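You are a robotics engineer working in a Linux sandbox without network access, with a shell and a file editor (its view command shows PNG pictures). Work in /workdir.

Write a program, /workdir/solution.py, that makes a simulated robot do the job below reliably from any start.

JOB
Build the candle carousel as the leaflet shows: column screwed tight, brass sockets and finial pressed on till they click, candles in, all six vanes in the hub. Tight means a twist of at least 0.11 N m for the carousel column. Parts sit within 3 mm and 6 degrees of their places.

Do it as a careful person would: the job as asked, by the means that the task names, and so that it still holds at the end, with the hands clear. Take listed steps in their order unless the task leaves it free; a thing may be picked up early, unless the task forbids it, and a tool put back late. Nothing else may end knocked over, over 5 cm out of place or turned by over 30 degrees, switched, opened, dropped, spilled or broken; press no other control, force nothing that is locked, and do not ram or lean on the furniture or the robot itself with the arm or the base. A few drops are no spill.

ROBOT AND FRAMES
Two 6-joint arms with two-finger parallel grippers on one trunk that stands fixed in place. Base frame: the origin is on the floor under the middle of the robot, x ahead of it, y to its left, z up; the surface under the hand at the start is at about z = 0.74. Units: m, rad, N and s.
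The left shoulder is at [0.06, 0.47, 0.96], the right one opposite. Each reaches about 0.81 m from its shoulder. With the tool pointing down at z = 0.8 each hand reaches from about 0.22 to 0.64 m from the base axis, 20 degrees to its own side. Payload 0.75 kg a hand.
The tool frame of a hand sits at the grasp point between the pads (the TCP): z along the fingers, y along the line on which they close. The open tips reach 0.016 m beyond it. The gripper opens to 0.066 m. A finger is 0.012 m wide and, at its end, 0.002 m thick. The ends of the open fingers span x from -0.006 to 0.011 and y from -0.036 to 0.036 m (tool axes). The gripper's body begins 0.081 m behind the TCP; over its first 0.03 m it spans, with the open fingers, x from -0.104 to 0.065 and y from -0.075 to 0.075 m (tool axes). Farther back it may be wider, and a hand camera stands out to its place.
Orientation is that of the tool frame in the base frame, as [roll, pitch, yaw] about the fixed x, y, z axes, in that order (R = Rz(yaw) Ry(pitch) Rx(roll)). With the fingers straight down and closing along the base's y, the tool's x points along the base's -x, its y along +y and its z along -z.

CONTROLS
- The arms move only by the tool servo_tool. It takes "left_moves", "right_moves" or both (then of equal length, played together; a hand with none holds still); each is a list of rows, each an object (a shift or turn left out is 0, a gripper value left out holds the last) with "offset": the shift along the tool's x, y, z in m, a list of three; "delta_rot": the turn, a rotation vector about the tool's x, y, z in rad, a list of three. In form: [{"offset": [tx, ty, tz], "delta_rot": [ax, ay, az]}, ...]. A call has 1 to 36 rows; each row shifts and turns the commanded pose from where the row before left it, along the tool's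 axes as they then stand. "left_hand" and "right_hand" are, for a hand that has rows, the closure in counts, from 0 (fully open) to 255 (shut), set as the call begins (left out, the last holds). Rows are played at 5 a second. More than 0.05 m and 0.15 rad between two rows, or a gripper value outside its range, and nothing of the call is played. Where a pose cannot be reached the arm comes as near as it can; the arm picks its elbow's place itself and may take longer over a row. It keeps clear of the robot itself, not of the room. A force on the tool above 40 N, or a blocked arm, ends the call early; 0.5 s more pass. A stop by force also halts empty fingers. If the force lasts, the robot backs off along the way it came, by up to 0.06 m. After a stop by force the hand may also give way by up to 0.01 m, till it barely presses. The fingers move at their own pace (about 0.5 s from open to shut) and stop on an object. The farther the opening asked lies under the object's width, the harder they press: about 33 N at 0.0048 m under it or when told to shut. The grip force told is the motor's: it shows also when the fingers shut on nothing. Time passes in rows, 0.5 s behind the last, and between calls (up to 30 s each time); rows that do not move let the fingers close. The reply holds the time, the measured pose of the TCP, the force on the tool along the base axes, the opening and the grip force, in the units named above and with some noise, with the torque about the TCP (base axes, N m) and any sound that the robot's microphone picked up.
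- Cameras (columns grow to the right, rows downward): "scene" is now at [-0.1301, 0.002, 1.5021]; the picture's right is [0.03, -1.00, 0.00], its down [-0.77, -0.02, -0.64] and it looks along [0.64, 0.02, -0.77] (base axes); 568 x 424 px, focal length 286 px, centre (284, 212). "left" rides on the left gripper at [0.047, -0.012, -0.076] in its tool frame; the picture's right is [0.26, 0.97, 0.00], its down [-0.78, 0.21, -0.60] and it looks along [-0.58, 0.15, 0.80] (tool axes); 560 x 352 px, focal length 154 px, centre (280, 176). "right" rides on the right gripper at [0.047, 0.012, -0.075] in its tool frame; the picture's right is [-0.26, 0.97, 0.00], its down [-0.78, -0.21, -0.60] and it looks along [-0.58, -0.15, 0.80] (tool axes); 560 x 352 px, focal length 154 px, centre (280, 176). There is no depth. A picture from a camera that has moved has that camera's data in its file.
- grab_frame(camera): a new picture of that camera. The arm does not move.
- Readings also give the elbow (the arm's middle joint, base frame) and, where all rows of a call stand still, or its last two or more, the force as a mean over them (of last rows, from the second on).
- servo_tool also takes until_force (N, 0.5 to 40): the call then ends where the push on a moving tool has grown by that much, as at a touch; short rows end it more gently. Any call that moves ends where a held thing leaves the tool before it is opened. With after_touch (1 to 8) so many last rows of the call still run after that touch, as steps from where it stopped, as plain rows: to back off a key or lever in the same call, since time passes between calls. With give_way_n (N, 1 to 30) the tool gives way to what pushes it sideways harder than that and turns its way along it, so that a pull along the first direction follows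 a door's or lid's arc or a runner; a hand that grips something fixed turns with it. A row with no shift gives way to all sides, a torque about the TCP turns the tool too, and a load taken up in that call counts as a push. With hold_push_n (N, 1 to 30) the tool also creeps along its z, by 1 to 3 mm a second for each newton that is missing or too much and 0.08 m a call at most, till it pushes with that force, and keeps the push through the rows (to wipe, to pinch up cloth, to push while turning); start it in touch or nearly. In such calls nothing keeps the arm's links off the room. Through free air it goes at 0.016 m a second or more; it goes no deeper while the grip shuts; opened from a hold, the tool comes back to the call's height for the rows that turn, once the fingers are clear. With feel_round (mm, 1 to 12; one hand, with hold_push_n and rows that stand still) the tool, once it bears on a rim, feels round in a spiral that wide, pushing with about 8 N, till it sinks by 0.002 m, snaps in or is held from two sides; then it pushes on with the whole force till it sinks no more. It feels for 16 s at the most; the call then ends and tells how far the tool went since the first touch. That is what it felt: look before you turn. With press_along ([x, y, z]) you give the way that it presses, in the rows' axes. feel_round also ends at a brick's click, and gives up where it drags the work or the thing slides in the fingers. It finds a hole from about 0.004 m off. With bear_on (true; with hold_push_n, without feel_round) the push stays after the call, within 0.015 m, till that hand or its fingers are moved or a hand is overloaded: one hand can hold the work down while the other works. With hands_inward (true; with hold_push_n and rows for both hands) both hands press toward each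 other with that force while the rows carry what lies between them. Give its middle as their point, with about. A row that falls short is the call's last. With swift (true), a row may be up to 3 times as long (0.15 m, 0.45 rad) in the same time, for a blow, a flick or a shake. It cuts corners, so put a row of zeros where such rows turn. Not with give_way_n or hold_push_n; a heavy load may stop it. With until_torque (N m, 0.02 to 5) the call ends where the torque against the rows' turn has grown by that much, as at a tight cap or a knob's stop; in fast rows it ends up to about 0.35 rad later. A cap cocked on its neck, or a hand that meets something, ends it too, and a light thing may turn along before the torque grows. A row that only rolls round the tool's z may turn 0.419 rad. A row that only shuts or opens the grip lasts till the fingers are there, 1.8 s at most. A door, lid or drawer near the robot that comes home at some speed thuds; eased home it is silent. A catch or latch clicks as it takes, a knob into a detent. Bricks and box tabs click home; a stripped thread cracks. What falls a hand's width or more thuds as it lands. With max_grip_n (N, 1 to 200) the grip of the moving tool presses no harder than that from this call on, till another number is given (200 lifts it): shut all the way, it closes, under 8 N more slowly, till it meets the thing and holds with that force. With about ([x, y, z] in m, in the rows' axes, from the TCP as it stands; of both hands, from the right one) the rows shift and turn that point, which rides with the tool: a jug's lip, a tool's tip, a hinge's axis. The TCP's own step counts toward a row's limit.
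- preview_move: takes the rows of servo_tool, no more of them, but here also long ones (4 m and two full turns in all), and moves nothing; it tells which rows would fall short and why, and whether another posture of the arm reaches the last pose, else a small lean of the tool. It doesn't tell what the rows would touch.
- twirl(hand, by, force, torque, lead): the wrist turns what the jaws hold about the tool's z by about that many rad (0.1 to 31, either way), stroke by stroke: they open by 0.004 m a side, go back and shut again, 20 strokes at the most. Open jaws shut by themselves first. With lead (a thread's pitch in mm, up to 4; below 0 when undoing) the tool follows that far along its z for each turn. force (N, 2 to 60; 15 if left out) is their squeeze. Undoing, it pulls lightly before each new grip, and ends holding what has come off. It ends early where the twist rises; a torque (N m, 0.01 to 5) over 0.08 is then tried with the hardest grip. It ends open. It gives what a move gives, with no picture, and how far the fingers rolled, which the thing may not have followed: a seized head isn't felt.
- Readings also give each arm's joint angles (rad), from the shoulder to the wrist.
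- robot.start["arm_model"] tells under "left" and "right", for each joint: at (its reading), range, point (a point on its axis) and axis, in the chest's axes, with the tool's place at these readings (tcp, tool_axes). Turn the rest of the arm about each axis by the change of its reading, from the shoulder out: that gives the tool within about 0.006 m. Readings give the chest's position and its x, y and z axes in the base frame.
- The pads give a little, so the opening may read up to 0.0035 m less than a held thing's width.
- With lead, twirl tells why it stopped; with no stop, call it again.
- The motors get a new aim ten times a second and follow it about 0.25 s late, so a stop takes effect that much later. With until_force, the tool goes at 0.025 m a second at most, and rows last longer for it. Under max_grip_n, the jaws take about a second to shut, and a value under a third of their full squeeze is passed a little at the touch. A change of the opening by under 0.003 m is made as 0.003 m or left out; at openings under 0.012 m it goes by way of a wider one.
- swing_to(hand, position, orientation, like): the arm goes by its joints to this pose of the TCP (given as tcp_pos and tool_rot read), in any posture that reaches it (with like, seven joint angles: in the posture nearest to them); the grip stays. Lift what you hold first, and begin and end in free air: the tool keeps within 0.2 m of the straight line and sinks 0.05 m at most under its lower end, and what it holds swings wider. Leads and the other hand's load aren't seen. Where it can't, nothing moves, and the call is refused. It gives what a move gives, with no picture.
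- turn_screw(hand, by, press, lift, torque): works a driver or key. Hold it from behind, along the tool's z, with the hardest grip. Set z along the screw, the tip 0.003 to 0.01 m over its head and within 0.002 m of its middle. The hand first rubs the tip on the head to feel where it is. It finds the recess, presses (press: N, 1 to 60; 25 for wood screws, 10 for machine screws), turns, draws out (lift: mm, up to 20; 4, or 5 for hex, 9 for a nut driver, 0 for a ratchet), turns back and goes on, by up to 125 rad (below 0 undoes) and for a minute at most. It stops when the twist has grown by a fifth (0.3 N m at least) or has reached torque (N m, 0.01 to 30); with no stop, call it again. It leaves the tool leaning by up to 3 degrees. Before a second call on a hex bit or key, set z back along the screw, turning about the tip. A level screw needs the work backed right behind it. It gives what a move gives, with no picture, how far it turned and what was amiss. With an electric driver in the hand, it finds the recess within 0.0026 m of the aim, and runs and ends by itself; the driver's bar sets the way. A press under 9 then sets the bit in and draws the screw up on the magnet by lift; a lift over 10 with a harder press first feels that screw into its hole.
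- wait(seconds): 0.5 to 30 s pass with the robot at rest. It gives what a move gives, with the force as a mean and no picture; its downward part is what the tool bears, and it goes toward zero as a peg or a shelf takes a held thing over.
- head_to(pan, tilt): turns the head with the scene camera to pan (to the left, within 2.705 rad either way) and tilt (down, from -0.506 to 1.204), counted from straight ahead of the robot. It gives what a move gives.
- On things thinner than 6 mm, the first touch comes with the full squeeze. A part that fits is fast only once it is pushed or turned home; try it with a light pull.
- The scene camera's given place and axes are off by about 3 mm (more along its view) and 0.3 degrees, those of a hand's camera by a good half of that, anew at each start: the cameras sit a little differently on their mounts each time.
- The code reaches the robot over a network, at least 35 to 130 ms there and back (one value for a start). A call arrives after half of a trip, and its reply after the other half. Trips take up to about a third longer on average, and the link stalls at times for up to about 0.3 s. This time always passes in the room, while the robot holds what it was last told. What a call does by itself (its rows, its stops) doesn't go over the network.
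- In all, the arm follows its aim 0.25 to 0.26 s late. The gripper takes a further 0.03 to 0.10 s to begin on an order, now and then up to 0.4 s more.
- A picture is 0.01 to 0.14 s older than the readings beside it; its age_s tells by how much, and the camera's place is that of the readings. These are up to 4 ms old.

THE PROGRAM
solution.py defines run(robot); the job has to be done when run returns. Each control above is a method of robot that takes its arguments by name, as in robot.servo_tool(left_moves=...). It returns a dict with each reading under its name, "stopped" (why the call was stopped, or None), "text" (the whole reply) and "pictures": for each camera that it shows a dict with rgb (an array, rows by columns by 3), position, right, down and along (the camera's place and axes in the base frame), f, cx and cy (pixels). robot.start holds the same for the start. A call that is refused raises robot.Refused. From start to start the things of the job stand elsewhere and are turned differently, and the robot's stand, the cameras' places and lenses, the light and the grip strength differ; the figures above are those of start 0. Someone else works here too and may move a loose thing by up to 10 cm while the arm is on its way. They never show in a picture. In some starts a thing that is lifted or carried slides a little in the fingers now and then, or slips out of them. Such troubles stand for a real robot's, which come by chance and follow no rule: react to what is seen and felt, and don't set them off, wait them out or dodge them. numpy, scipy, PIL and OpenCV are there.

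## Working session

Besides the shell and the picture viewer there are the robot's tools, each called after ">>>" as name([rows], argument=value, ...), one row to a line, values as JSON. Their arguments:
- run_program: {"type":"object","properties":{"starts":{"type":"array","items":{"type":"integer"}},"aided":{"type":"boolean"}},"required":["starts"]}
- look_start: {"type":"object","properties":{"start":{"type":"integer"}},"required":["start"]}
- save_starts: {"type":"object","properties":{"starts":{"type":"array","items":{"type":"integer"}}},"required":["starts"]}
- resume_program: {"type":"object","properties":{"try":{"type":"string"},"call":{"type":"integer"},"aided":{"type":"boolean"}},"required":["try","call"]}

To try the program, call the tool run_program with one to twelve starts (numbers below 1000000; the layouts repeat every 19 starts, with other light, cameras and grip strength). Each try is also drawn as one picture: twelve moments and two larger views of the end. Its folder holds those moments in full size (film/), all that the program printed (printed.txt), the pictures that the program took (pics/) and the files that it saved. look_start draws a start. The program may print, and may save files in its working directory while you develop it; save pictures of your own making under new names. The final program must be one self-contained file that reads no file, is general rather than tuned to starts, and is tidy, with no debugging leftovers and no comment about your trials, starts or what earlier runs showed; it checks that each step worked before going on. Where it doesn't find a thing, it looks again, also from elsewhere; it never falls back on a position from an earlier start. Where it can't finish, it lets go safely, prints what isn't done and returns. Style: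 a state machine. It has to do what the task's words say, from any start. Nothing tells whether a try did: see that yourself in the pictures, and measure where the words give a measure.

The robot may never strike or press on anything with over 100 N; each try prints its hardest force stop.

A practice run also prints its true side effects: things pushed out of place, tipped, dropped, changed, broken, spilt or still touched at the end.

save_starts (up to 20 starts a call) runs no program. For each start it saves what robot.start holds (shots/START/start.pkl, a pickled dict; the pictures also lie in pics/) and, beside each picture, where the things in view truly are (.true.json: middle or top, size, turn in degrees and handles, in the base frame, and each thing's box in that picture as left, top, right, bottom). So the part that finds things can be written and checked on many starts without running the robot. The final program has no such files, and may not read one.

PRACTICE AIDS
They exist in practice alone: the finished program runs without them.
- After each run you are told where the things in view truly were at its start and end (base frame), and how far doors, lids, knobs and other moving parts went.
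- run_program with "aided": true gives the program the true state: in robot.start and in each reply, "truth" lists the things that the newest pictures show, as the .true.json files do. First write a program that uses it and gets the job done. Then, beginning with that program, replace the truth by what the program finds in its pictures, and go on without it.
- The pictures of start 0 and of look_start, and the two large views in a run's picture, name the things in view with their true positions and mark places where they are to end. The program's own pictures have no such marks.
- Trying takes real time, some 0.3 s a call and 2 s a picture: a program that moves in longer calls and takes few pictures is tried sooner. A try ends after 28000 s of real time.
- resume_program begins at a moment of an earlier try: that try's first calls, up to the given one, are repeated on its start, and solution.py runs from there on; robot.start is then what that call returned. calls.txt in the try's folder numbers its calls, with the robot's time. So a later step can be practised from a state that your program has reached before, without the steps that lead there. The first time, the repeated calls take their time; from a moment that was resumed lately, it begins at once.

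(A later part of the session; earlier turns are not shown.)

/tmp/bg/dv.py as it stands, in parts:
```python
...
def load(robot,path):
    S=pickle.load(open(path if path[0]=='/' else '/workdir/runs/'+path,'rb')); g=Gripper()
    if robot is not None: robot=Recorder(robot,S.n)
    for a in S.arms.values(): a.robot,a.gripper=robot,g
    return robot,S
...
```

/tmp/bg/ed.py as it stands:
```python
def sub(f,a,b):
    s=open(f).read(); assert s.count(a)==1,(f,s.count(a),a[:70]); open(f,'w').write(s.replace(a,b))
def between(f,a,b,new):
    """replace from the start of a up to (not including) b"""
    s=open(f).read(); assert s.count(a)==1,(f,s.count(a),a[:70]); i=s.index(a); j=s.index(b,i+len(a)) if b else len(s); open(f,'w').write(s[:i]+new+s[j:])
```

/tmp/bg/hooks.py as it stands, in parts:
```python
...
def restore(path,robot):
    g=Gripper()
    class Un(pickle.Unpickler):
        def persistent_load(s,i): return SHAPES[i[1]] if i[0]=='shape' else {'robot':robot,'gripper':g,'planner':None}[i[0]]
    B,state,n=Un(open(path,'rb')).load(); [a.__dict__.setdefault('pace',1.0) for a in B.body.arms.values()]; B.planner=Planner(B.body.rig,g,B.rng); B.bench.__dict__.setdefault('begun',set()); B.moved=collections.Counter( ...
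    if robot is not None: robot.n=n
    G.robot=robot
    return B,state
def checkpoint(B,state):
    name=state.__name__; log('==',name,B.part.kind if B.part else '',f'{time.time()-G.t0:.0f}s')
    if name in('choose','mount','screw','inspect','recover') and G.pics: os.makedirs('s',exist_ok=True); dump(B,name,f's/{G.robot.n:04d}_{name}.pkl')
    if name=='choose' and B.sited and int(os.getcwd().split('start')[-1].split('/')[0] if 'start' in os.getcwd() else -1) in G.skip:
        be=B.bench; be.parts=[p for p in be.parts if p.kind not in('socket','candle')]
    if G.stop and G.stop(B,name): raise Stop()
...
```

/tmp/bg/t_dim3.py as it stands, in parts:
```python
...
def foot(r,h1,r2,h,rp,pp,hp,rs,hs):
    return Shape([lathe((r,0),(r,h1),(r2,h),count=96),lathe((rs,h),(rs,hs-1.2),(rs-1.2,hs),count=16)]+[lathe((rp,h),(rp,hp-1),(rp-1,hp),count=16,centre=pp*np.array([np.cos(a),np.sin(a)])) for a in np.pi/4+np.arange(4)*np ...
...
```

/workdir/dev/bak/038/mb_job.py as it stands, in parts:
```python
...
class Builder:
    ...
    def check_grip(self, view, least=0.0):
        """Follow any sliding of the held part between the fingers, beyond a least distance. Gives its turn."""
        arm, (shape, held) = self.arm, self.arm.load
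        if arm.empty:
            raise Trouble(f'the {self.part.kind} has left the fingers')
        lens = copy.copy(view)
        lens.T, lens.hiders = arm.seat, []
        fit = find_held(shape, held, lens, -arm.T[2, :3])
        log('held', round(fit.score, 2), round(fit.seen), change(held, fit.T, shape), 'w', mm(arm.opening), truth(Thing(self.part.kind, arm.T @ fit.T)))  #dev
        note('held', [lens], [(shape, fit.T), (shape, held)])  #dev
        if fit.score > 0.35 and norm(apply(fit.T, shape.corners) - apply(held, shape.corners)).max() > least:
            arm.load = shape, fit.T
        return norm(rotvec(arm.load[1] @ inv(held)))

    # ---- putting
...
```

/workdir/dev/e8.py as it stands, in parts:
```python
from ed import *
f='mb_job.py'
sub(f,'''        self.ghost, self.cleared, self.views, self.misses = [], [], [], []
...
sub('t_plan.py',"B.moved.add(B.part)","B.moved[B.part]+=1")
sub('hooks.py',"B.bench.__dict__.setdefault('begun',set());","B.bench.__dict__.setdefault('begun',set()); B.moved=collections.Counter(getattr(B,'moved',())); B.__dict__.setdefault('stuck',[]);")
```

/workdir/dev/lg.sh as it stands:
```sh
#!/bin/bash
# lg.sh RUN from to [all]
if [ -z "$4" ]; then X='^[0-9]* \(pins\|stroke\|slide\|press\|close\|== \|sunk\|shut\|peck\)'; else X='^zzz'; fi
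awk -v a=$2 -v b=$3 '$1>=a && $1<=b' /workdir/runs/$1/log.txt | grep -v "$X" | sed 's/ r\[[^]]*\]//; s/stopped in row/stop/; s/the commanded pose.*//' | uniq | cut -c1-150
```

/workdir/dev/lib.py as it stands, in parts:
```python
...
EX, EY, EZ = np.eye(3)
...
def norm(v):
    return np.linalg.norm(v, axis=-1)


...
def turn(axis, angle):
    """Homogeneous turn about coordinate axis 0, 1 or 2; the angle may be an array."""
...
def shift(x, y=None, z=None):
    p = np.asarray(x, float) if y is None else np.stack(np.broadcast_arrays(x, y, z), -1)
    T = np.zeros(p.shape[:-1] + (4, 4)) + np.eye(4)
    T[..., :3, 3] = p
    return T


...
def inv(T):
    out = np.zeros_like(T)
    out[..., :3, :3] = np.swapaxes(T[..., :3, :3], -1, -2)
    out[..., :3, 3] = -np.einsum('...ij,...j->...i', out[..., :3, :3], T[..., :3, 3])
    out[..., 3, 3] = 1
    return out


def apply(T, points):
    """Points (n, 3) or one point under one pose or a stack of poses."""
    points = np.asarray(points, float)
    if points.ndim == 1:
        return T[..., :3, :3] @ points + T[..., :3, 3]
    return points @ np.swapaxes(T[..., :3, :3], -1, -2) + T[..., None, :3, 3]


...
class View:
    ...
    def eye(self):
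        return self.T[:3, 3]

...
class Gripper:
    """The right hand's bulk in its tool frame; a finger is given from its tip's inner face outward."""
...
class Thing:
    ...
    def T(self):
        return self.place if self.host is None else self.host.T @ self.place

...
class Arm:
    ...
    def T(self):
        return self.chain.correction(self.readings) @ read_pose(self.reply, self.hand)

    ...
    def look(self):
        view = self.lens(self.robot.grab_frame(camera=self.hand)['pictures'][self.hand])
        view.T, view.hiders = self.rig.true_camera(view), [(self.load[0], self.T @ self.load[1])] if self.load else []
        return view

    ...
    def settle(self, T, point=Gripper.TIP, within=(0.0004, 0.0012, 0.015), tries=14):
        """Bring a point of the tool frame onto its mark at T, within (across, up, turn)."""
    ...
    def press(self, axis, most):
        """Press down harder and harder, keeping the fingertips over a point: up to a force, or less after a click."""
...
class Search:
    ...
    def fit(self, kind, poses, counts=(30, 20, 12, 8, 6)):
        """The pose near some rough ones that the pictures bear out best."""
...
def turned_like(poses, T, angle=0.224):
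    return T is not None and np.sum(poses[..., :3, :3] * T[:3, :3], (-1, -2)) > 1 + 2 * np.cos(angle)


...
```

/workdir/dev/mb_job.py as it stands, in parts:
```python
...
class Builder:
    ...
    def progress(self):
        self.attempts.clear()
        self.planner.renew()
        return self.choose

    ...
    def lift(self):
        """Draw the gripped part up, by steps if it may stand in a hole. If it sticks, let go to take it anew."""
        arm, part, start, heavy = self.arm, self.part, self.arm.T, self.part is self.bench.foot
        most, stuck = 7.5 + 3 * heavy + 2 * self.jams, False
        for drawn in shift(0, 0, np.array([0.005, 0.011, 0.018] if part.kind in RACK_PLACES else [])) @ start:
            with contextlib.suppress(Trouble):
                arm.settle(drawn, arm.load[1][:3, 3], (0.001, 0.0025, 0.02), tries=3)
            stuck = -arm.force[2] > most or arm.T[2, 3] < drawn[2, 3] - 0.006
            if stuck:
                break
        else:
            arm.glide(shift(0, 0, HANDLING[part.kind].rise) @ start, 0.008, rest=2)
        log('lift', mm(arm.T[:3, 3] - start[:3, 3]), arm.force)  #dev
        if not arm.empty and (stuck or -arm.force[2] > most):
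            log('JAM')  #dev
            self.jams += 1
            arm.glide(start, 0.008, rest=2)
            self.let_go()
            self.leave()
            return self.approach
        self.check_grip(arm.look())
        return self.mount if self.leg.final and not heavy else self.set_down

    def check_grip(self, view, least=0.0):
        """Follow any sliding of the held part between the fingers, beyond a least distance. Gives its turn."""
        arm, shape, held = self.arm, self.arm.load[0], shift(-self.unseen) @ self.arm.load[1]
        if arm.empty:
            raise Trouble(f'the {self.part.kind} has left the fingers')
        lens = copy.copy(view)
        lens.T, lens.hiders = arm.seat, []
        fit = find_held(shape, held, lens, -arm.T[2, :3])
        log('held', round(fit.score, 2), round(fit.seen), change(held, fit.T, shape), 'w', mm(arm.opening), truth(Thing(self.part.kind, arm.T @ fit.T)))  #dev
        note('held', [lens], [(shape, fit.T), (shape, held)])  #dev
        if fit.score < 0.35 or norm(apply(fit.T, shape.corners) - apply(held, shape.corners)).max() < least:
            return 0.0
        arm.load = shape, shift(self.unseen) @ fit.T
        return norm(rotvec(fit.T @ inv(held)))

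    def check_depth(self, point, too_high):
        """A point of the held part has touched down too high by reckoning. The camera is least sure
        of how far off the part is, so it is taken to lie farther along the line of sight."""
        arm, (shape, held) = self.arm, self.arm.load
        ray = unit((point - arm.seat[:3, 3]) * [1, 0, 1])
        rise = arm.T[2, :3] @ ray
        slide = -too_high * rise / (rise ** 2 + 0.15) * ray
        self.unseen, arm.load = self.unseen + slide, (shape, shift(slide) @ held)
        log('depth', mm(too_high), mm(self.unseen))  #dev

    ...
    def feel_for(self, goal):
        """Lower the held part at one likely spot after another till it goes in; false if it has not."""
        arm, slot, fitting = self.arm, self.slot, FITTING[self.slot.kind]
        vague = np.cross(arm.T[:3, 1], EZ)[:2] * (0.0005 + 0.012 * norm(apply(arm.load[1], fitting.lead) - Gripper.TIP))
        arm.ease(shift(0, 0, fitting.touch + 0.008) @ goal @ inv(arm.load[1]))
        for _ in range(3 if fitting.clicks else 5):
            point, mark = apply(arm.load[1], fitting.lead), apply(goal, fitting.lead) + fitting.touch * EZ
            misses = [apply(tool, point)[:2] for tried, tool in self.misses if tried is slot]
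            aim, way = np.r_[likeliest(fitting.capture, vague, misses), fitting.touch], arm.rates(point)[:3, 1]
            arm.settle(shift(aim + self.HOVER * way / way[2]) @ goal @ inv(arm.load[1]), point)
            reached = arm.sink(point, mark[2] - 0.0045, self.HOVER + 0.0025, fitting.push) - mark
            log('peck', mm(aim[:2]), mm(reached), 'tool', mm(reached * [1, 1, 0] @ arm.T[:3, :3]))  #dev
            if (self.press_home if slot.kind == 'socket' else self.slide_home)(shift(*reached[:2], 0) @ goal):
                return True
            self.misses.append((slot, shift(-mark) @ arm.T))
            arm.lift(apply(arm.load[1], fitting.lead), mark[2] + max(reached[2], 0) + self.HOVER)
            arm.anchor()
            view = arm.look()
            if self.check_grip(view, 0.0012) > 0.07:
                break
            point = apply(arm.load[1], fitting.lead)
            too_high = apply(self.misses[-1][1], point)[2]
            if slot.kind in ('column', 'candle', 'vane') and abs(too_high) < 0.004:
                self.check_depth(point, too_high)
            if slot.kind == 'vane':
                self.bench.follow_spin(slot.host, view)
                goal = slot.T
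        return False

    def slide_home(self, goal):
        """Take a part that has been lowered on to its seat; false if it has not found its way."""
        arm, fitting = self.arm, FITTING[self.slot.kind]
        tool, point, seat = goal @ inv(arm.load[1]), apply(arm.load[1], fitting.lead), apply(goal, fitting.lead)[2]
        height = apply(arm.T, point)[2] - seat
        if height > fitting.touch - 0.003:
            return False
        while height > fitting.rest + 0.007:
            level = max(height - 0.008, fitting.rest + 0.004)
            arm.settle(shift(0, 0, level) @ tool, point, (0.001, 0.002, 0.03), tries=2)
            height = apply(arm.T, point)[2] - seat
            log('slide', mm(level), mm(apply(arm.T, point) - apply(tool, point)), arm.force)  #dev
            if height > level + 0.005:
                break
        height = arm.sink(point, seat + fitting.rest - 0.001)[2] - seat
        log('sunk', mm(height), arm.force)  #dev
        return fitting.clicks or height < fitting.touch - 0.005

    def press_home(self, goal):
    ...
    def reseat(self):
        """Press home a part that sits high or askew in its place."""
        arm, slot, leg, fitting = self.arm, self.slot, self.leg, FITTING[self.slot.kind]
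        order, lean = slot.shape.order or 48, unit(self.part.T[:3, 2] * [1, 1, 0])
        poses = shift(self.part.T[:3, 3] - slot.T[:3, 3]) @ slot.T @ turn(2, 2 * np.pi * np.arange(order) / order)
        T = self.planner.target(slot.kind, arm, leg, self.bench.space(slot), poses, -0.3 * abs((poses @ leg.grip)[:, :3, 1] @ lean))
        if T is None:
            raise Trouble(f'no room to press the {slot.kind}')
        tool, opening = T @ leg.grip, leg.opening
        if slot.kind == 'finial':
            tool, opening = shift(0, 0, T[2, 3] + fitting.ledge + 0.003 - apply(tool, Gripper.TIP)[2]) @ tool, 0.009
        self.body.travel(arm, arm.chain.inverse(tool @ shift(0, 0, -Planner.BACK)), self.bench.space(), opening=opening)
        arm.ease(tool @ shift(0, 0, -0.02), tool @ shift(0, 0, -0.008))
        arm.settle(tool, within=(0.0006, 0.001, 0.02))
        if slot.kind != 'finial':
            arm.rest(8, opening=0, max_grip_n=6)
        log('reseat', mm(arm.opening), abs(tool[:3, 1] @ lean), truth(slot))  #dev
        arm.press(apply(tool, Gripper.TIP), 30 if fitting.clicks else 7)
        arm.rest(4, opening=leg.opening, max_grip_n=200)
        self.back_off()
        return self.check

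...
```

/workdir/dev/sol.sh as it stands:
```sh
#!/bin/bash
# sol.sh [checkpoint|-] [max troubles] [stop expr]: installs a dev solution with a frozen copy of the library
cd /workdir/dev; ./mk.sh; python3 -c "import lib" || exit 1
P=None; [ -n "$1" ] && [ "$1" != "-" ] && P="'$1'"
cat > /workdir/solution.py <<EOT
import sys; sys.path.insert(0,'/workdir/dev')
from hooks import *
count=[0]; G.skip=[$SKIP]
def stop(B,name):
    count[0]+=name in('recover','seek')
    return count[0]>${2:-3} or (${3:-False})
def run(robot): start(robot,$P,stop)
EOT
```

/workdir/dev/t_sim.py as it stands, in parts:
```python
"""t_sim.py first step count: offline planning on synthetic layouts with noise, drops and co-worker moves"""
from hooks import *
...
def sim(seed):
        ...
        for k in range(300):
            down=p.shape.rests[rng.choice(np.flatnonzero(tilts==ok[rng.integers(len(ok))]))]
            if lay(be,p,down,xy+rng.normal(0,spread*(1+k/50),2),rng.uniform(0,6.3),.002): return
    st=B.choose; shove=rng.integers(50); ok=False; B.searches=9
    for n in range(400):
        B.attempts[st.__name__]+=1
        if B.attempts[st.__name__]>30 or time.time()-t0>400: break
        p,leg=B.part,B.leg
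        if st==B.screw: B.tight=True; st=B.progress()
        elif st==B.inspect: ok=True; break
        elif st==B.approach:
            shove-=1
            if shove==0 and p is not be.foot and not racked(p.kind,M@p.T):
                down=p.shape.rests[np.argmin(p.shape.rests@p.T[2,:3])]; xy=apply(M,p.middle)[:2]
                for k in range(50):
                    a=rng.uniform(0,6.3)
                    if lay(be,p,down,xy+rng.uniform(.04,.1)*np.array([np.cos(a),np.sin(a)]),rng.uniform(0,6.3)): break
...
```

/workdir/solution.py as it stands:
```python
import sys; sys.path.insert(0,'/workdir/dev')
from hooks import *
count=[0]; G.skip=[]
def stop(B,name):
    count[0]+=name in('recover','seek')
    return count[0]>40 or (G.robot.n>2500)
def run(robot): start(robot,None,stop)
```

```bash
cd /workdir/dev; grep -a -n "sunk 7.0" ../runs/050_start57/log.txt; ./lg.sh 050_start57 1270 1405 all | grep -v audit | cut -c1-200
```

```text
610:1378 sunk 7.0 [-6.22 6.53 4.58]
1271 lift [-1.1 1.1 42.5] [-0.58 0.27 -3.37]
1272 held 0.42 54 d[-0. -0.1 1.2] w 8.9 TRUE d[-6.5 5.4 0.9] tilt 3/3 yaw 0/-0
1272 == mount vane 2798s
1278 held 0.56 54 d[0.8 -0.3 0.3] w 8.9 TRUE d[-5.7 6.1 0.6] tilt 6/5 yaw 40/40
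1278 built hub 0.61 307 d[0.7 -0.4 0.3] TRUE d[-5.8 5.8 0.8] tilt 2/0 yaw -20/-80
1286 peck [0. 0.] [0.3 0.2 -4.1] tool [-0.4 -0.1 -0. ]
1287 slide 4.0 [-0.2 0.3 3.7] [4.17 -2.89 1.88]
1289 sunk -1.2 [-4.02 2.6 -0.02]
1289 == release vane 2840s
1292 == check vane 2846s
1296 built hub 0.69 112 d[-0.5 0.3 0.3] TRUE d[-5.3 5.4 0.9] tilt 2/0 yaw -22/-83
1296 check vane 0.72 173 d[0.4 0.1 0.1] TRUE d[-4.8 5.5 -0.1] tilt 4/3 yaw 38/37
1296 == choose vane 2850s
1296 plan vane 1.1 w9.8 L3@[-135 245]t3(0.2) L3(0.2)
1296 == approach vane 2850s
1302 refit vane [(1.53)] d[0.4 0.6 1.1]
1302 plan vane 0.0 w9.8 L3@[-134 245]t3(-0.8) L3(0.2)
1302 == grasp vane 2858s
1307 close 0.69 0.66 d[-0. -0. -0.2]
1309 shut [-0.2 0.2 -0.8] width 8.9 9.8
1309 == lift vane 2868s
1315 lift [0.1 -0.6 45.8] [-0.33 0.09 -3.89]
1316 held 0.6 54 d[-1.2 -0.2 2.3] w 8.9 TRUE d[-7.6 4.2 1.3] tilt 3/2 yaw -1/-1
1316 == mount vane 2885s
1322 held 0.55 54 d[0.3 -0.1 0.5] w 8.9 TRUE d[-3.5 5.1 1.9] tilt 4/2 yaw -142/-143
1322 built hub 0.65 196 d[0.1 0.2 0.4] TRUE d[-5.4 5.2 0.7] tilt 2/0 yaw -22/-83
1329 peck [0. 0.] [0. -0.5 -3.3] tool [-0.3 0.4 -0. ]
1331 slide 4.0 [-1.1 -0.8 3.2] [-4.97 4.16 0.43]
1334 sunk -0.9 [-5.24 5.82 2.37]
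1334 == release vane 2943s
1337 == check vane 2950s
1341 built hub 0.64 75 d[0.6 -0.1 -0.2] TRUE d[-4.9 5.3 1.4] tilt 2/0 yaw -21/-81
1341 check vane 0.74 174 d[-0.6 -0.  0.9] TRUE d[-5.8 5.1 1.4] tilt 4/3 yaw -141/-141
1341 == choose vane 2954s
1341 plan vane 1.1 w9.8 L3@[21 245]t3(0.2) L3(0.2)
1341 == approach vane 2954s
1347 refit vane [(1.58)] d[-0.1 0.7 0.4]
1347 plan vane 0.1 w9.8 L3@[21 245]t3(-0.8) L3(0.2)
1347 == grasp vane 2965s
1352 close 0.76 0.71 d[-0.  0. -0.1]
1355 shut [-0.4 0.5 -0.3] width 8.9 9.8
1355 == lift vane 2975s
1360 lift [0.4 -0.6 43.2] [1.17 0.02 -3.18]
1361 held 0.5 53 d[-0.6 -0.2 4.1] w 8.9 TRUE d[-6.3 5.5 5.1] tilt 2/3 yaw 0/-0
1361 == mount vane 2991s
1367 held 0.35 53 d[0.3 0. -0.6] w 8.9 TRUE d[-5.2 4.2 2. ] tilt 6/4 yaw 99/99
1367 built hub 0.6 191 d[0.1 -0.4 0.2] TRUE d[-5.  5.7 0.9] tilt 2/0 yaw -21/-80
1374 peck [0. 0.] [-0.1 0.3 -3.1] tool [-0.3 0. -0. ]
1376 slide 4.0 [0.8 0.3 7. ] [-3.5  3.46 2.48]
1378 sunk 7.0 [-6.22 6.53 4.58]
1378 == release vane 3034s
1381 == check vane 3043s
1385 built hub 0.6 57 d[0.1 -0.  0.5] TRUE d[-5.1 4.8 0.7] tilt 0/0 yaw -22/-81
1385 check vane 0.14 182 d[-0.  0.  1.2] TRUE d[56.8 -19.5  0.7] tilt 2/3 yaw 38/99
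1397 mat 0.54 709 d[0.4 -0.1 -0. ]
1397 built foot 0.55 1112 d[-0.7 0.9 0. ] TRUE d[-4.4 4.8 1.3] tilt 0/0 yaw -170/-80
1397 built hub 0.62 341 d[0.2 -0.8 -0.4] TRUE d[-4.5 4.6 1.5] tilt 0/0 yaw -22/-83
1397 align vane 0.64 431 0.2
1397 == choose vane 3072s
1397 == seek vane 3072s
```

```bash
cd /workdir/dev; cat > /tmp/e4.py <<'E'
import sys; sys.path.insert(0,'/workdir/dev')
from ed import *
f='mb_job.py'
sub(f,"beyond a least distance. Gives its turn.","beyond a least distance.")
between(f,"        if fit.score < 0.35 or norm(apply(fit.T, shape.corners)","    def check_depth",
"""        if fit.score > 0.35 and norm(apply(fit.T, shape.corners) - apply(held, shape.corners)).max() > least:
            arm.load = shape, shift(self.unseen) @ fit.T

""")
sub(f,"            point, mark = apply(arm.load[1], fitting.lead), apply(goal, fitting.lead) + fitting.touch * EZ\n",
"            held = arm.load[1]\n            point, mark = apply(held, fitting.lead), apply(goal, fitting.lead) + fitting.touch * EZ\n")
sub(f,"arm.settle(shift(aim + self.HOVER * way / way[2]) @ goal @ inv(arm.load[1]), point)","arm.settle(shift(aim + self.HOVER * way / way[2]) @ goal @ inv(held), point)")
sub(f,"            if self.check_grip(view, 0.0012) > 0.07:\n","            self.check_grip(view, 0.0012)\n            if not turned_like(arm.load[1], held, 0.07):\n")
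sub(f,"        return fitting.clicks or height < fitting.touch - 0.005\n","""        if self.slot.kind == 'vane' and height > 0.0025:
            self.check_grip(arm.look(), 0.003)
            height = apply(arm.T @ arm.load[1], fitting.lead)[2] - seat
        return fitting.clicks or height < max(fitting.touch - 0.0075, fitting.rest + 0.0015)
""")
sub(f,"        arm.press(apply(tool, Gripper.TIP), 30 if fitting.clicks else 7)\n","        with contextlib.suppress(Trouble):\n            arm.press(apply(tool, Gripper.TIP), 30 if fitting.clicks else 7)\n")
sub('hooks.py',"B.bench.__dict__.setdefault('begun',set());","B.bench.__dict__.setdefault('begun',set()); B.bench.column=B.bench.parts[1]; B.leg and B.leg.__dict__.setdefault('tipping',np.eye(4));")
sub('t_sim.py',"if st==B.screw: B.tight=True; st=B.progress()","if st==B.straddle and B.tight: be.foot.place=be.foot.T@turn(2,-.55); o.append('[TURN]'); st=B.choose\n        elif st==B.straddle: B.tight=True; be.foot.place=be.foot.T@turn(2,rng.uniform(0,1.57)); st=B.progress()")
sub('hooks.py',"'mount','screw',","'mount','straddle',")
E
python3 /tmp/e4.py; ./mk.sh; (timeout 570 python3 t_sim.py 1200 2 6 > /tmp/s1.txt 2>&1 &  timeout 570 python3 t_sim.py 1201 2 6 > /tmp/s2.txt 2>&1; wait); cat /tmp/s1.txt /tmp/s2.txt | cut -c1-330
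```

```text
ok   1200 30s 33 [drop t91] [TURN] [shoved hu] 
ok   1202 55s 40 co^ [drop t91] so^ so^ so^ fi~^! fi~^! fi~^! fi~^! RESITE so^ co^ fo [shoved co] co [drop t91] co so so so so ca ca ca ca hu va va> va va> va va va> va va~ va> va> va fi> fi 
ok   1204 81s 34 [shoved co] [drop t57] 
ok   1206 21s 27  
ok   1208 25s 29 [shoved co] 
ok   1210 64s 39 va^ fi^ fo co> co so> so so> so so> so so> so ca> ca ca> ca ca> [drop t90] ca> ca> ca [drop t90] ca> ca> ca ca> ca [shoved hu] hu> hu va va va va va va fi> fi 
ok   1201 32s 31 [TURN] 
ok   1203 47s 37 [drop t90] [drop t86] [drop t167] 
ok   1205 47s 34 [drop t91] 
ok   1207 36s 37 [drop t90] [drop t90] 
ok   1209 25s 32 [drop t90] 
ok   1211 36s 33 [drop t90] [drop t90] 
```

```bash
cd /workdir/dev; ls ../runs/050_start81/s | head -14; ./sol.sh 050_start81/s/0375_choose.pkl 5 "G.robot.n>480"
```

```text
0065_choose.pkl
0090_choose.pkl
0116_choose.pkl
0143_choose.pkl
0158_mount.pkl
0159_recover.pkl
0163_choose.pkl
0163_inspect.pkl
0175_choose.pkl
0197_choose.pkl
0214_mount.pkl
0237_choose.pkl
0237_screw.pkl
0375_choose.pkl
```

>>> resume_program(try="050_start81", call=375, aided=true)

```text
start 81: the program ran to its end; ended at 852 s after 106 calls; force stops 0; side effects: none; picture: runs/051_start81/film.png
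truly, at the start (base frame, m): carousel foot middle [0.553, 0.03, 0.766], turned -90.0 degrees; chime candle middle [0.393, -0.3, 0.79], turned -90.0 degrees; chime candle middle [0.463, -0.3, 0.79], turned -90.0 degrees; chime candle middle [0.533, -0.3, 0.79], turned -90.0 degrees; chime candle middle [0.603, -0.3, 0.79], turned -90.0 degrees; fan hub middle [0.517, -0.219, 0.761], turned 114.0 degrees; fan vane middle [0.413, 0.35, 0.764], turned 0.0 degrees; fan vane middle [0.413, 0.275, 0.764], turned 0.0 degrees; fan vane middle [0.358, 0.176, 0.756], turned 15.0 degrees; fan vane middle [0.565, 0.427, 0.75], turned -177.0 degrees; fan vane middle [0.412, 0.46, 0.746], turned 141.0 degrees; fan vane middle [0.568, 0.2, 0.764], turned 0.0 degrees; carousel column middle [0.34, -0.171, 0.762], turned 84.0 degrees; candle socket middle [0.307, 0.059, 0.753], turned -151.0 degrees; candle socket middle [0.657, -0.377, 0.753], turned 171.0 degrees; candle socket middle [0.559, -0.132, 0.763], turned -15.0 degrees
truly, at the end (base frame, m): carousel foot middle [0.412, -0.16, 0.766], turned -5.0 degrees; chime candle middle [0.393, -0.3, 0.79], turned -90.0 degrees; chime candle middle [0.463, -0.3, 0.79], turned -90.0 degrees; chime candle middle [0.533, -0.3, 0.79], turned -90.0 degrees; chime candle middle [0.603, -0.3, 0.79], turned -90.0 degrees; fan hub middle [0.57, -0.214, 0.761], turned 57.0 degrees; fan vane middle [0.413, 0.35, 0.764], turned 0.0 degrees; fan vane middle [0.413, 0.275, 0.764], turned 0.0 degrees; fan vane middle [0.358, 0.175, 0.756], turned 15.0 degrees; fan vane middle [0.565, 0.428, 0.75], turned -180.0 degrees; fan vane middle [0.412, 0.46, 0.746], turned 141.0 degrees; fan vane middle [0.568, 0.2, 0.764], turned 0.0 degrees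; carousel column middle [0.412, -0.16, 0.86], turned 24.0 degrees; candle socket middle [0.307, 0.059, 0.753], turned -151.0 degrees; candle socket middle [0.657, -0.377, 0.753], turned 171.0 degrees; candle socket middle [0.414, -0.019, 0.763], turned 36.0 degrees
stopped at 481
calls 481 796s cpu 25s
```

```bash
cd /workdir/dev; ./lg.sh 051_start81 375 481 all | cut -c1-200
```

```text
375 == choose column 644s
375 == straddle column 645s
382 column 0.61 d[0.1 -0.1 0.6]
387 == turn_foot column 658s
405 mat 0.54 495 d[0.2 0.3 -0. ]
405 built foot 0.73 413 d[0.5 0.9 0.3] TRUE d[5.4 -1.3 1.1] tilt 0/0 yaw -5/176
405 audit socket False 0.09 288 d[0.9 -0.1 0.1] TRUE d[-59.3 170.5 -27.5] tilt 109/0
405 audit socket False 0.11 420 d[1.9 -1.1 -0.3] TRUE d[105.3 -13.6 -17.5] tilt 0/0
405 audit socket False 0.16 367 d[1.6 -1.5 -0.1] TRUE d[112.2 73.8 -17.5] tilt 0/0
405 audit socket False 0.12 242 d[-0.1 -0.8 -0.3] TRUE d[199.6 66.9 -17.5] tilt 0/0
405 audit column True 0.57 424 d[-0.1 0.2 -0.1] TRUE d[5.4 -1.3 1.8] tilt 0/0
405 == choose column 692s
405 plan socket 3.4 w19.7 R15@[61 -162]t0(0.1) R15@[-83 -48]t0(0.1) R0@[-83 -48]t0(0.1) R0(0.1)
405 == approach socket 694s
411 refit socket [(1.5), (1.5)] d[0.5 0.1 -0.6]
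411 plan socket 1.0 w19.7 R0@[62 -162]t0(0.8) R0(0.1)
411 == approach socket 705s
417 refit socket [(1.54), (1.53)] d[-0.5 0.  0.5]
417 plan socket 3.4 w19.7 R15@[61 -162]t0(0.1) R15@[-83 -48]t0(0.1) R0@[-83 -48]t0(0.1) R0(0.1)
417 == approach socket 714s
423 refit socket [(1.5), (1.51)] d[0.5 -0.3 -0.2]
423 plan socket 0.9 w19.7 R1@[62 -162]t1(0.8) R0(0.1)
423 == grasp socket 722s
428 close 0.65 0.6 d[0.1 0.1 -0. ]
436 MISSED [-1.5 -1.5 -4.2] [-7.64 -5.68 -0.62]
437 == approach socket 736s
443 refit socket [(1.57), (1.57)] d[-0.1 -0.6 0.6]
443 plan socket 3.4 w19.7 R15@[62 -162]t0(0.1) R15@[-83 -48]t0(0.1) R0@[-83 -48]t0(0.1) R0(0.1)
443 == approach socket 744s
449 refit socket [(1.49), (1.49)] d[-0.1 0. -0.6]
449 plan socket 1.0 w19.7 R0@[61 -162]t0(0.8) R0(0.1)
449 == approach socket 751s
455 refit socket [(1.56), (1.57)] d[0. 0.1 0.4]
455 plan socket 3.4 w19.7 R15@[61 -162]t0(0.1) R15@[-83 -48]t0(0.1) R0@[-83 -48]t0(0.1) R0(0.1)
455 == grasp socket 761s
460 close 0.7 0.65 d[0. -0.2 -0.1]
463 shut [-0.4 -0.2 -0.9] width 18.5 19.7
463 == lift socket 773s
464 lift [-0.4 -0.4 21.5] [0.09 -0.05 -3.56]
465 held 0.65 78 d[-0.1 -0. -0.2] w 18.5 TRUE d[6.3 -2.2 1.7] tilt 1/0
465 == set_down socket 777s
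467 held 0.65 78 d[0. -0. -0.] w 18.5 TRUE d[6.2 -1.2 1.8] tilt 1/0
472 down [-0.7 -0.5 -1. ]
475 == choose socket 790s
475 plan socket 0.2 w19.7 R0@[-84 -49]t0(0.1) R0(0.1)
475 == approach socket 791s
481 refit socket [(1.58), (1.58)] d[-0. -0.1 -1.6]
481 plan socket -0.8 w19.7 R0@[-84 -49]t0(-0.9) R0(0.1)
481 == grasp socket 796s
```

```bash
cd /workdir/dev; ./sol.sh - 40 "G.robot.n>2500"; mkdir -p bak/052; cp m*_*.py hooks.py bak/052; df -h /workdir | tail -1; du -sh ../runs | tail -1
```

```text
/dev/vda        252G   28G   54G  34% /
25G	../runs
```

>>> run_program(starts=[76,100,102,92,89,82,86,79], aided=true)

```text
start 76: the program ran to its end; ended at 2300 s after 1493 calls; force stops 0; side effects: none; picture: runs/052_start76/film.png
truly, at the start (base frame, m): carousel foot middle [0.553, 0.13, 0.766], turned -90.0 degrees; chime candle middle [0.393, -0.2, 0.79], turned -90.0 degrees; chime candle middle [0.463, -0.2, 0.79], turned -90.0 degrees; chime candle middle [0.533, -0.2, 0.79], turned -90.0 degrees; chime candle middle [0.603, -0.2, 0.79], turned -90.0 degrees; fan hub middle [0.371, 0.096, 0.761], turned -13.0 degrees; fan vane middle [0.365, 0.188, 0.753], turned 10.0 degrees; fan vane middle [0.413, 0.375, 0.764], turned 0.0 degrees; fan vane middle [0.413, 0.3, 0.764], turned 0.0 degrees; fan vane middle [0.568, 0.45, 0.764], turned 0.0 degrees; fan vane middle [0.568, 0.375, 0.764], turned 0.0 degrees; fan vane middle [0.568, 0.3, 0.764], turned 0.0 degrees; carousel column middle [0.429, -0.077, 0.765], turned -164.0 degrees; candle socket middle [0.359, -0.102, 0.763], turned -11.0 degrees; candle socket middle [0.314, -0.26, 0.753], turned -86.0 degrees; candle socket middle [0.564, -0.066, 0.763], turned 2.0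 degrees
truly, at the end (base frame, m): carousel foot middle [0.411, 0.151, 0.766], turned 174.0 degrees; chime candle middle [0.458, 0.19, 0.819], turned 0.0 degrees; chime candle middle [0.362, 0.112, 0.819], turned -86.0 degrees; chime candle middle [0.371, 0.199, 0.819], turned 172.0 degrees; fan hub middle [0.411, 0.15, 0.919], turned -9.0 degrees; fan vane middle [0.434, 0.088, 0.928], turned -69.0 degrees; fan vane middle [0.453, 0.201, 0.928], turned 51.0 degrees; fan vane middle [0.476, 0.14, 0.928], turned -9.0 degrees; fan vane middle [0.387, 0.212, 0.928], turned 111.0 degrees; fan vane middle [0.345, 0.161, 0.928], turned 171.0 degrees; fan vane middle [0.368, 0.099, 0.928], turned -129.0 degrees; carousel column middle [0.411, 0.151, 0.86], turned -26.0 degrees; candle socket middle [0.45, 0.102, 0.781], turned 153.0 degrees; candle socket middle [0.371, 0.199, 0.781], turned -34.0 degrees; candle socket middle [0.459, 0.19, 0.781], turned 148.0 degrees; candle socket middle [0.362, 0.112, 0.781], turned 35.0 degrees
The carousel is built.
calls 1493 2904s cpu 295s

start 100: the program ran to its end; ended at 2286 s after 1490 calls; force stops 0; side effects: none; picture: runs/052_start100/film.png
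truly, at the start (base frame, m): carousel foot middle [0.553, 0.03, 0.766], turned -90.0 degrees; chime candle middle [0.393, -0.3, 0.79], turned -90.0 degrees; chime candle middle [0.463, -0.3, 0.79], turned -90.0 degrees; chime candle middle [0.533, -0.3, 0.79], turned -90.0 degrees; chime candle middle [0.603, -0.3, 0.79], turned -90.0 degrees; fan hub middle [0.517, -0.219, 0.761], turned 114.0 degrees; fan vane middle [0.413, 0.35, 0.764], turned 0.0 degrees; fan vane middle [0.413, 0.275, 0.764], turned 0.0 degrees; fan vane middle [0.358, 0.176, 0.756], turned 15.0 degrees; fan vane middle [0.565, 0.427, 0.75], turned -177.0 degrees; fan vane middle [0.412, 0.46, 0.746], turned 141.0 degrees; fan vane middle [0.568, 0.2, 0.764], turned 0.0 degrees; carousel column middle [0.34, -0.171, 0.762], turned 84.0 degrees; candle socket middle [0.307, 0.059, 0.753], turned -151.0 degrees; candle socket middle [0.657, -0.377, 0.753], turned 171.0 degrees; candle socket middle [0.559, -0.132, 0.763], turned -15.0 degrees
truly, at the end (base frame, m): carousel foot middle [0.411, -0.159, 0.766], turned -30.0 degrees; chime candle middle [0.47, -0.143, 0.819], turned -95.0 degrees; chime candle middle [0.394, -0.099, 0.819], turned -36.0 degrees; chime candle middle [0.427, -0.219, 0.819], turned -155.0 degrees; chime candle middle [0.35, -0.176, 0.819], turned 144.0 degrees; fan hub middle [0.411, -0.159, 0.919], turned 59.0 degrees; fan vane middle [0.443, -0.217, 0.928], turned -61.0 degrees; fan vane middle [0.379, -0.101, 0.928], turned 119.0 degrees; fan vane middle [0.445, -0.103, 0.928], turned 59.0 degrees; fan vane middle [0.345, -0.158, 0.928], turned 179.0 degrees; fan vane middle [0.376, -0.216, 0.928], turned -121.0 degrees; fan vane middle [0.477, -0.161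, 0.928], turned -1.0 degrees; carousel column middle [0.411, -0.159, 0.86], turned -6.0 degrees; candle socket middle [0.351, -0.176, 0.782], turned -69.0 degrees; candle socket middle [0.47, -0.143, 0.781], turned -30.0 degrees; candle socket middle [0.394, -0.1, 0.781], turned 53.0 degrees
The carousel is built.
calls 1490 2963s cpu 285s

start 102: the program ran to its end; ended at 2874 s after 1754 calls; force stops 0; side effects: none; picture: runs/052_start102/film.png
truly, at the start (base frame, m): carousel foot middle [0.553, 0.03, 0.766], turned -90.0 degrees; chime candle middle [0.393, -0.3, 0.79], turned -90.0 degrees; chime candle middle [0.463, -0.3, 0.79], turned -90.0 degrees; chime candle middle [0.533, -0.3, 0.79], turned -90.0 degrees; chime candle middle [0.603, -0.3, 0.79], turned -90.0 degrees; fan hub middle [0.329, -0.373, 0.757], turned 147.0 degrees; fan vane middle [0.342, 0.387, 0.751], turned 30.0 degrees; fan vane middle [0.478, 0.481, 0.746], turned 14.0 degrees; fan vane middle [0.363, 0.126, 0.753], turned -37.0 degrees; fan vane middle [0.568, 0.35, 0.764], turned 0.0 degrees; fan vane middle [0.731, 0.291, 0.746], turned 140.0 degrees; fan vane middle [0.568, 0.2, 0.764], turned 0.0 degrees; carousel column middle [0.386, 0.017, 0.764], turned -176.0 degrees; candle socket middle [0.669, -0.328, 0.754], turned 119.0 degrees; candle socket middle [0.445, -0.118, 0.763], turned -89.0 degrees; candle socket middle [0.425, -0.398, 0.753], turned 110.0 degrees
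truly, at the end (base frame, m): carousel foot middle [0.414, -0.131, 0.766], turned -179.0 degrees; chime candle middle [0.369, -0.089, 0.819], turned -66.0 degrees; chime candle middle [0.371, -0.176, 0.819], turned -152.0 degrees; fan hub middle [0.413, -0.131, 0.919], turned -60.0 degrees; fan vane middle [0.446, -0.189, 0.928], turned -60.0 degrees; fan vane middle [0.347, -0.131, 0.928], turned 180.0 degrees; fan vane middle [0.447, -0.074, 0.928], turned 60.0 degrees; fan vane middle [0.381, -0.074, 0.928], turned 120.0 degrees; fan vane middle [0.38, -0.188, 0.928], turned -120.0 degrees; fan vane middle [0.48, -0.131, 0.928], turned 0.0 degrees; carousel column middle [0.414, -0.131, 0.86], turned 5.0 degrees; candle socket middle [0.371, -0.176, 0.781], turned -96.0 degrees; candle socket middle [0.369, -0.088, 0.781], turned 145.0 degrees; brass finial middle [0.414, -0.131, 0.955], turned 14.0 degrees
The carousel is built.
calls 1754 3426s cpu 385s

start 92: the program ran to its end; ended at 2312 s after 1451 calls; force stops 0; side effects: none; picture: runs/052_start92/film.png
truly, at the start (base frame, m): carousel foot middle [0.498, 0.042, 0.766], turned -89.0 degrees; chime candle middle [0.342, -0.291, 0.79], turned -89.0 degrees; chime candle middle [0.412, -0.29, 0.79], turned -89.0 degrees; chime candle middle [0.482, -0.289, 0.79], turned -89.0 degrees; chime candle middle [0.552, -0.288, 0.79], turned -89.0 degrees; fan hub middle [0.587, -0.335, 0.761], turned -88.0 degrees; fan vane middle [0.33, 0.431, 0.751], turned -80.0 degrees; fan vane middle [0.355, 0.285, 0.764], turned 1.0 degrees; fan vane middle [0.356, 0.21, 0.764], turned 1.0 degrees; fan vane middle [0.532, 0.4, 0.753], turned -57.0 degrees; fan vane middle [0.51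, 0.287, 0.764], turned 1.0 degrees; fan vane middle [0.511, 0.212, 0.764], turned 1.0 degrees; carousel column middle [0.581, -0.216, 0.764], turned -92.0 degrees; candle socket middle [0.363, -0.137, 0.763], turned -63.0 degrees; candle socket middle [0.599, -0.259, 0.763], turned -44.0 degrees; candle socket middle [0.346, 0.013, 0.763], turned 137.0 degrees
truly, at the end (base frame, m): carousel foot middle [0.358, -0.137, 0.766], turned 103.0 degrees; chime candle middle [0.39, -0.085, 0.819], turned -83.0 degrees; chime candle middle [0.305, -0.105, 0.819], turned -50.0 degrees; chime candle middle [0.325, -0.191, 0.819], turned 96.0 degrees; fan hub middle [0.358, -0.137, 0.919], turned -138.0 degrees; fan vane middle [0.309, -0.182, 0.928], turned -138.0 degrees; fan vane middle [0.421, -0.158, 0.928], turned -18.0 degrees; fan vane middle [0.407, -0.093, 0.928], turned 42.0 degrees; fan vane middle [0.372, -0.202, 0.928], turned -78.0 degrees; fan vane middle [0.295, -0.117, 0.928], turned 162.0 degrees; fan vane middle [0.344, -0.073, 0.928], turned 102.0 degrees; carousel column middle [0.358, -0.137, 0.86], turned -70.0 degrees; candle socket middle [0.39, -0.085, 0.781], turned -86.0 degrees; candle socket middle [0.305, -0.105, 0.782], turned 66.0 degrees; candle socket middle [0.325, -0.19, 0.781], turned 14.0 degrees; brass finial middle [0.358, -0.137, 0.955], turned -99.0 degrees
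set_down: stopped in row 6 (right hand): the held thing left the tool; the commanded pose is now the measured one
The carousel is built.
calls 1451 3047s cpu 334s

start 89: the program ran to its end; ended at 2830 s after 1718 calls; force stops 0; side effects: none; picture: runs/052_start89/film.png
truly, at the start (base frame, m): carousel foot middle [0.558, 0.138, 0.766], turned -90.0 degrees; chime candle middle [0.396, -0.191, 0.79], turned -90.0 degrees; chime candle middle [0.466, -0.191, 0.79], turned -90.0 degrees; chime candle middle [0.536, -0.192, 0.79], turned -90.0 degrees; chime candle middle [0.606, -0.192, 0.79], turned -90.0 degrees; fan hub middle [0.375, -0.275, 0.755], turned 28.0 degrees; fan vane middle [0.368, 0.556, 0.751], turned 0.0 degrees; fan vane middle [0.419, 0.384, 0.764], turned 0.0 degrees; fan vane middle [0.419, 0.309, 0.764], turned 0.0 degrees; fan vane middle [0.575, 0.458, 0.764], turned 0.0 degrees; fan vane middle [0.62, 0.507, 0.753], turned 174.0 degrees; fan vane middle [0.574, 0.308, 0.764], turned 0.0 degrees; carousel column middle [0.359, 0.046, 0.764], turned -178.0 degrees; candle socket middle [0.377, 0.196, 0.763], turned -16.0 degrees; candle socket middle [0.534, -0.292, 0.753], turned 105.0 degrees; candle socket middle [0.651, -0.24, 0.763], turned 70.0 degrees
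truly, at the end (base frame, m): carousel foot middle [0.411, 0.11, 0.766], turned 137.0 degrees; chime candle middle [0.413, 0.048, 0.819], turned -75.0 degrees; chime candle middle [0.349, 0.108, 0.819], turned 105.0 degrees; chime candle middle [0.408, 0.172, 0.819], turned 57.0 degrees; fan hub middle [0.411, 0.11, 0.919], turned 18.0 degrees; fan vane middle [0.362, 0.155, 0.928], turned 138.0 degrees; fan vane middle [0.474, 0.13, 0.928], turned 18.0 degrees; fan vane middle [0.46, 0.066, 0.928], turned -42.0 degrees; fan vane middle [0.348, 0.09, 0.928], turned -162.0 degrees; fan vane middle [0.425, 0.175, 0.928], turned 78.0 degrees; fan vane middle [0.398, 0.045, 0.928], turned -102.0 degrees; carousel column middle [0.411, 0.11, 0.86], turned 126.0 degrees; candle socket middle [0.349, 0.108, 0.781], turned 13.0 degrees; candle socket middle [0.408, 0.172, 0.781], turned 141.0 degrees; candle socket middle [0.413, 0.048, 0.781], turned 177.0 degrees; brass finial middle [0.411, 0.11, 0.955], turned 26.0 degrees
The carousel is built.
calls 1718 3555s cpu 429s

start 82: the program ran to its end; ended at 2447 s after 1512 calls; force stops 0; side effects: none; picture: runs/052_start82/film.png
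truly, at the start (base frame, m): carousel foot middle [0.503, -0.09, 0.766], turned -90.0 degrees; chime candle middle [0.343, -0.42, 0.79], turned -90.0 degrees; chime candle middle [0.413, -0.42, 0.79], turned -90.0 degrees; chime candle middle [0.483, -0.42, 0.79], turned -90.0 degrees; chime candle middle [0.553, -0.42, 0.79], turned -90.0 degrees; fan hub middle [0.587, -0.244, 0.761], turned 42.0 degrees; fan vane middle [0.42, 0.387, 0.746], turned 9.0 degrees; fan vane middle [0.363, 0.155, 0.764], turned 0.0 degrees; fan vane middle [0.363, 0.08, 0.764], turned 0.0 degrees; fan vane middle [0.518, 0.23, 0.764], turned 0.0 degrees; fan vane middle [0.518, 0.155, 0.764], turned 0.0 degrees; fan vane middle [0.518, 0.08, 0.764], turned 0.0 degrees; carousel column middle [0.346, -0.043, 0.764], turned 117.0 degrees; candle socket middle [0.335, -0.241, 0.763], turned -124.0 degrees; candle socket middle [0.444, -0.325, 0.763], turned 83.0 degrees; candle socket middle [0.504, -0.213, 0.763], turned -119.0 degrees
truly, at the end (base frame, m): carousel foot middle [0.365, -0.189, 0.766], turned -131.0 degrees; chime candle middle [0.427, -0.185, 0.819], turned 167.0 degrees; chime candle middle [0.361, -0.127, 0.819], turned -21.0 degrees; chime candle middle [0.37, -0.25, 0.819], turned 58.0 degrees; chime candle middle [0.303, -0.193, 0.819], turned 131.0 degrees; fan hub middle [0.365, -0.189, 0.919], turned 53.0 degrees; fan vane middle [0.325, -0.241, 0.928], turned -127.0 degrees; fan vane middle [0.34, -0.127, 0.928], turned 113.0 degrees; fan vane middle [0.405, -0.136, 0.928], turned 53.0 degrees; fan vane middle [0.3, -0.18, 0.928], turned 173.0 degrees; fan vane middle [0.391, -0.25, 0.928], turned -67.0 degrees; fan vane middle [0.431, -0.197, 0.928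], turned -7.0 degrees; carousel column middle [0.365, -0.189, 0.86], turned 23.0 degrees; candle socket middle [0.361, -0.127, 0.781], turned -116.0 degrees; candle socket middle [0.369, -0.251, 0.781], turned -57.0 degrees; candle socket middle [0.427, -0.184, 0.781], turned -130.0 degrees
set_down: stopped in row 31 (right hand): the held thing left the tool; the commanded pose is now the measured one
The carousel is built.
calls 1512 3119s cpu 325s

start 86: the program ran to its end; ended at 816 s after 442 calls; force stops 0; side effects: none; picture: runs/052_start86/film.png
truly, at the start (base frame, m): carousel foot middle [0.493, 0.08, 0.766], turned -88.0 degrees; chime candle middle [0.344, -0.256, 0.79], turned -88.0 degrees; chime candle middle [0.414, -0.253, 0.79], turned -88.0 degrees; chime candle middle [0.484, -0.251, 0.79], turned -88.0 degrees; chime candle middle [0.554, -0.249, 0.79], turned -88.0 degrees; fan hub middle [0.34, 0.135, 0.761], turned -12.0 degrees; fan vane middle [0.342, 0.395, 0.764], turned 2.0 degrees; fan vane middle [0.345, 0.32, 0.764], turned 2.0 degrees; fan vane middle [0.347, 0.245, 0.764], turned 2.0 degrees; fan vane middle [0.582, 0.393, 0.751], turned 152.0 degrees; fan vane middle [0.5, 0.325, 0.764], turned 2.0 degrees; fan vane middle [0.502, 0.25, 0.764], turned 2.0 degrees; carousel column middle [0.4, -0.329, 0.755], turned 166.0 degrees; candle socket middle [0.321, -0.293, 0.763], turned 81.0 degrees; candle socket middle [0.561, -0.338, 0.753], turned 4.0 degrees; candle socket middle [0.332, 0.039, 0.763], turned 14.0 degrees
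truly, at the end (base frame, m): carousel foot middle [0.455, 0.009, 0.776], turned -96.0 degrees; chime candle middle [0.344, -0.256, 0.79], turned -88.0 degrees; chime candle middle [0.414, -0.253, 0.79], turned -88.0 degrees; chime candle middle [0.484, -0.251, 0.79], turned -88.0 degrees; chime candle middle [0.554, -0.249, 0.79], turned -88.0 degrees; fan hub middle [0.34, 0.135, 0.761], turned -12.0 degrees; fan vane middle [0.342, 0.395, 0.764], turned 2.0 degrees; fan vane middle [0.345, 0.32, 0.764], turned 2.0 degrees; fan vane middle [0.347, 0.245, 0.764], turned 2.0 degrees; fan vane middle [0.582, 0.393, 0.751], turned 152.0 degrees; fan vane middle [0.5, 0.325, 0.764], turned 2.0 degrees; fan vane middle [0.502, 0.25, 0.764], turned 2.0 degrees; carousel column middle [0.4, -0.329, 0.755], turned 165.0 degrees; candle socket middle [0.321, -0.293, 0.763], turned 81.0 degrees; candle socket middle [0.561, -0.338, 0.753], turned 4.0 degrees; candle socket middle [0.332, 0.039, 0.763], turned 14.0 degrees
lift: stopped in row 6 (right hand): the held thing left the tool; the commanded pose is now the measured one
set_down: stopped in row 17 (left hand): the held thing left the tool; the commanded pose is now the measured one
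Not done or not sure: column, socket, socket, socket, socket, candle, candle, candle, candle, hub, vane, vane, vane, vane, vane, vane, finial
calls 442 931s cpu 196s

start 79: the program ran to its end; ended at 2560 s after 1615 calls; force stops 0; side effects: none; picture: runs/052_start79/film.png
truly, at the start (base frame, m): carousel foot middle [0.548, 0.017, 0.766], turned -89.0 degrees; chime candle middle [0.392, -0.315, 0.79], turned -89.0 degrees; chime candle middle [0.462, -0.314, 0.79], turned -89.0 degrees; chime candle middle [0.532, -0.313, 0.79], turned -89.0 degrees; chime candle middle [0.602, -0.312, 0.79], turned -89.0 degrees; fan hub middle [0.41, -0.368, 0.761], turned 177.0 degrees; fan vane middle [0.335, 0.435, 0.748], turned -126.0 degrees; fan vane middle [0.405, 0.261, 0.764], turned 1.0 degrees; fan vane middle [0.406, 0.185, 0.764], turned 1.0 degrees; fan vane middle [0.546, 0.379, 0.753], turned -64.0 degrees; fan vane middle [0.56, 0.263, 0.764], turned 1.0 degrees; fan vane middle [0.561, 0.188, 0.764], turned 1.0 degrees; carousel column middle [0.592, -0.177, 0.764], turned 3.0 degrees; candle socket middle [0.394, -0.19, 0.763], turned -93.0 degrees; candle socket middle [0.323, -0.214, 0.755], turned -133.0 degrees; candle socket middle [0.543, -0.353, 0.763], turned -78.0 degrees
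truly, at the end (base frame, m): carousel foot middle [0.443, -0.161, 0.766], turned 119.0 degrees; chime candle middle [0.46, -0.102, 0.819], turned -71.0 degrees; chime candle middle [0.384, -0.144, 0.819], turned 83.0 degrees; chime candle middle [0.426, -0.221, 0.819], turned -152.0 degrees; fan hub middle [0.443, -0.161, 0.919], turned 118.0 degrees; fan vane middle [0.408, -0.218, 0.928], turned -122.0 degrees; fan vane middle [0.411, -0.103, 0.928], turned 118.0 degrees; fan vane middle [0.478, -0.105, 0.928], turned 58.0 degrees; fan vane middle [0.376, -0.159, 0.928], turned 178.0 degrees; fan vane middle [0.474, -0.219, 0.928], turned -62.0 degrees; fan vane middle [0.509, -0.163, 0.928], turned -2.0 degrees; carousel column middle [0.443, -0.161, 0.86], turned -12.0 degrees; candle socket middle [0.46, -0.102, 0.781], turned -40.0 degrees; candle socket middle [0.383, -0.144, 0.781], turned -68.0 degrees; candle socket middle [0.425, -0.221, 0.782], turned 151.0 degrees; brass finial middle [0.443, -0.161, 0.955], turned 83.0 degrees
set_down: stopped in row 7 (right hand): the arm was blocked; the commanded pose is now the measured one
set_down: stopped in row 6 (right hand): the held thing left the tool; the commanded pose is now the measured one
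mount: a pose is out of reach
The carousel is built.
calls 1615 3468s cpu 393s
```

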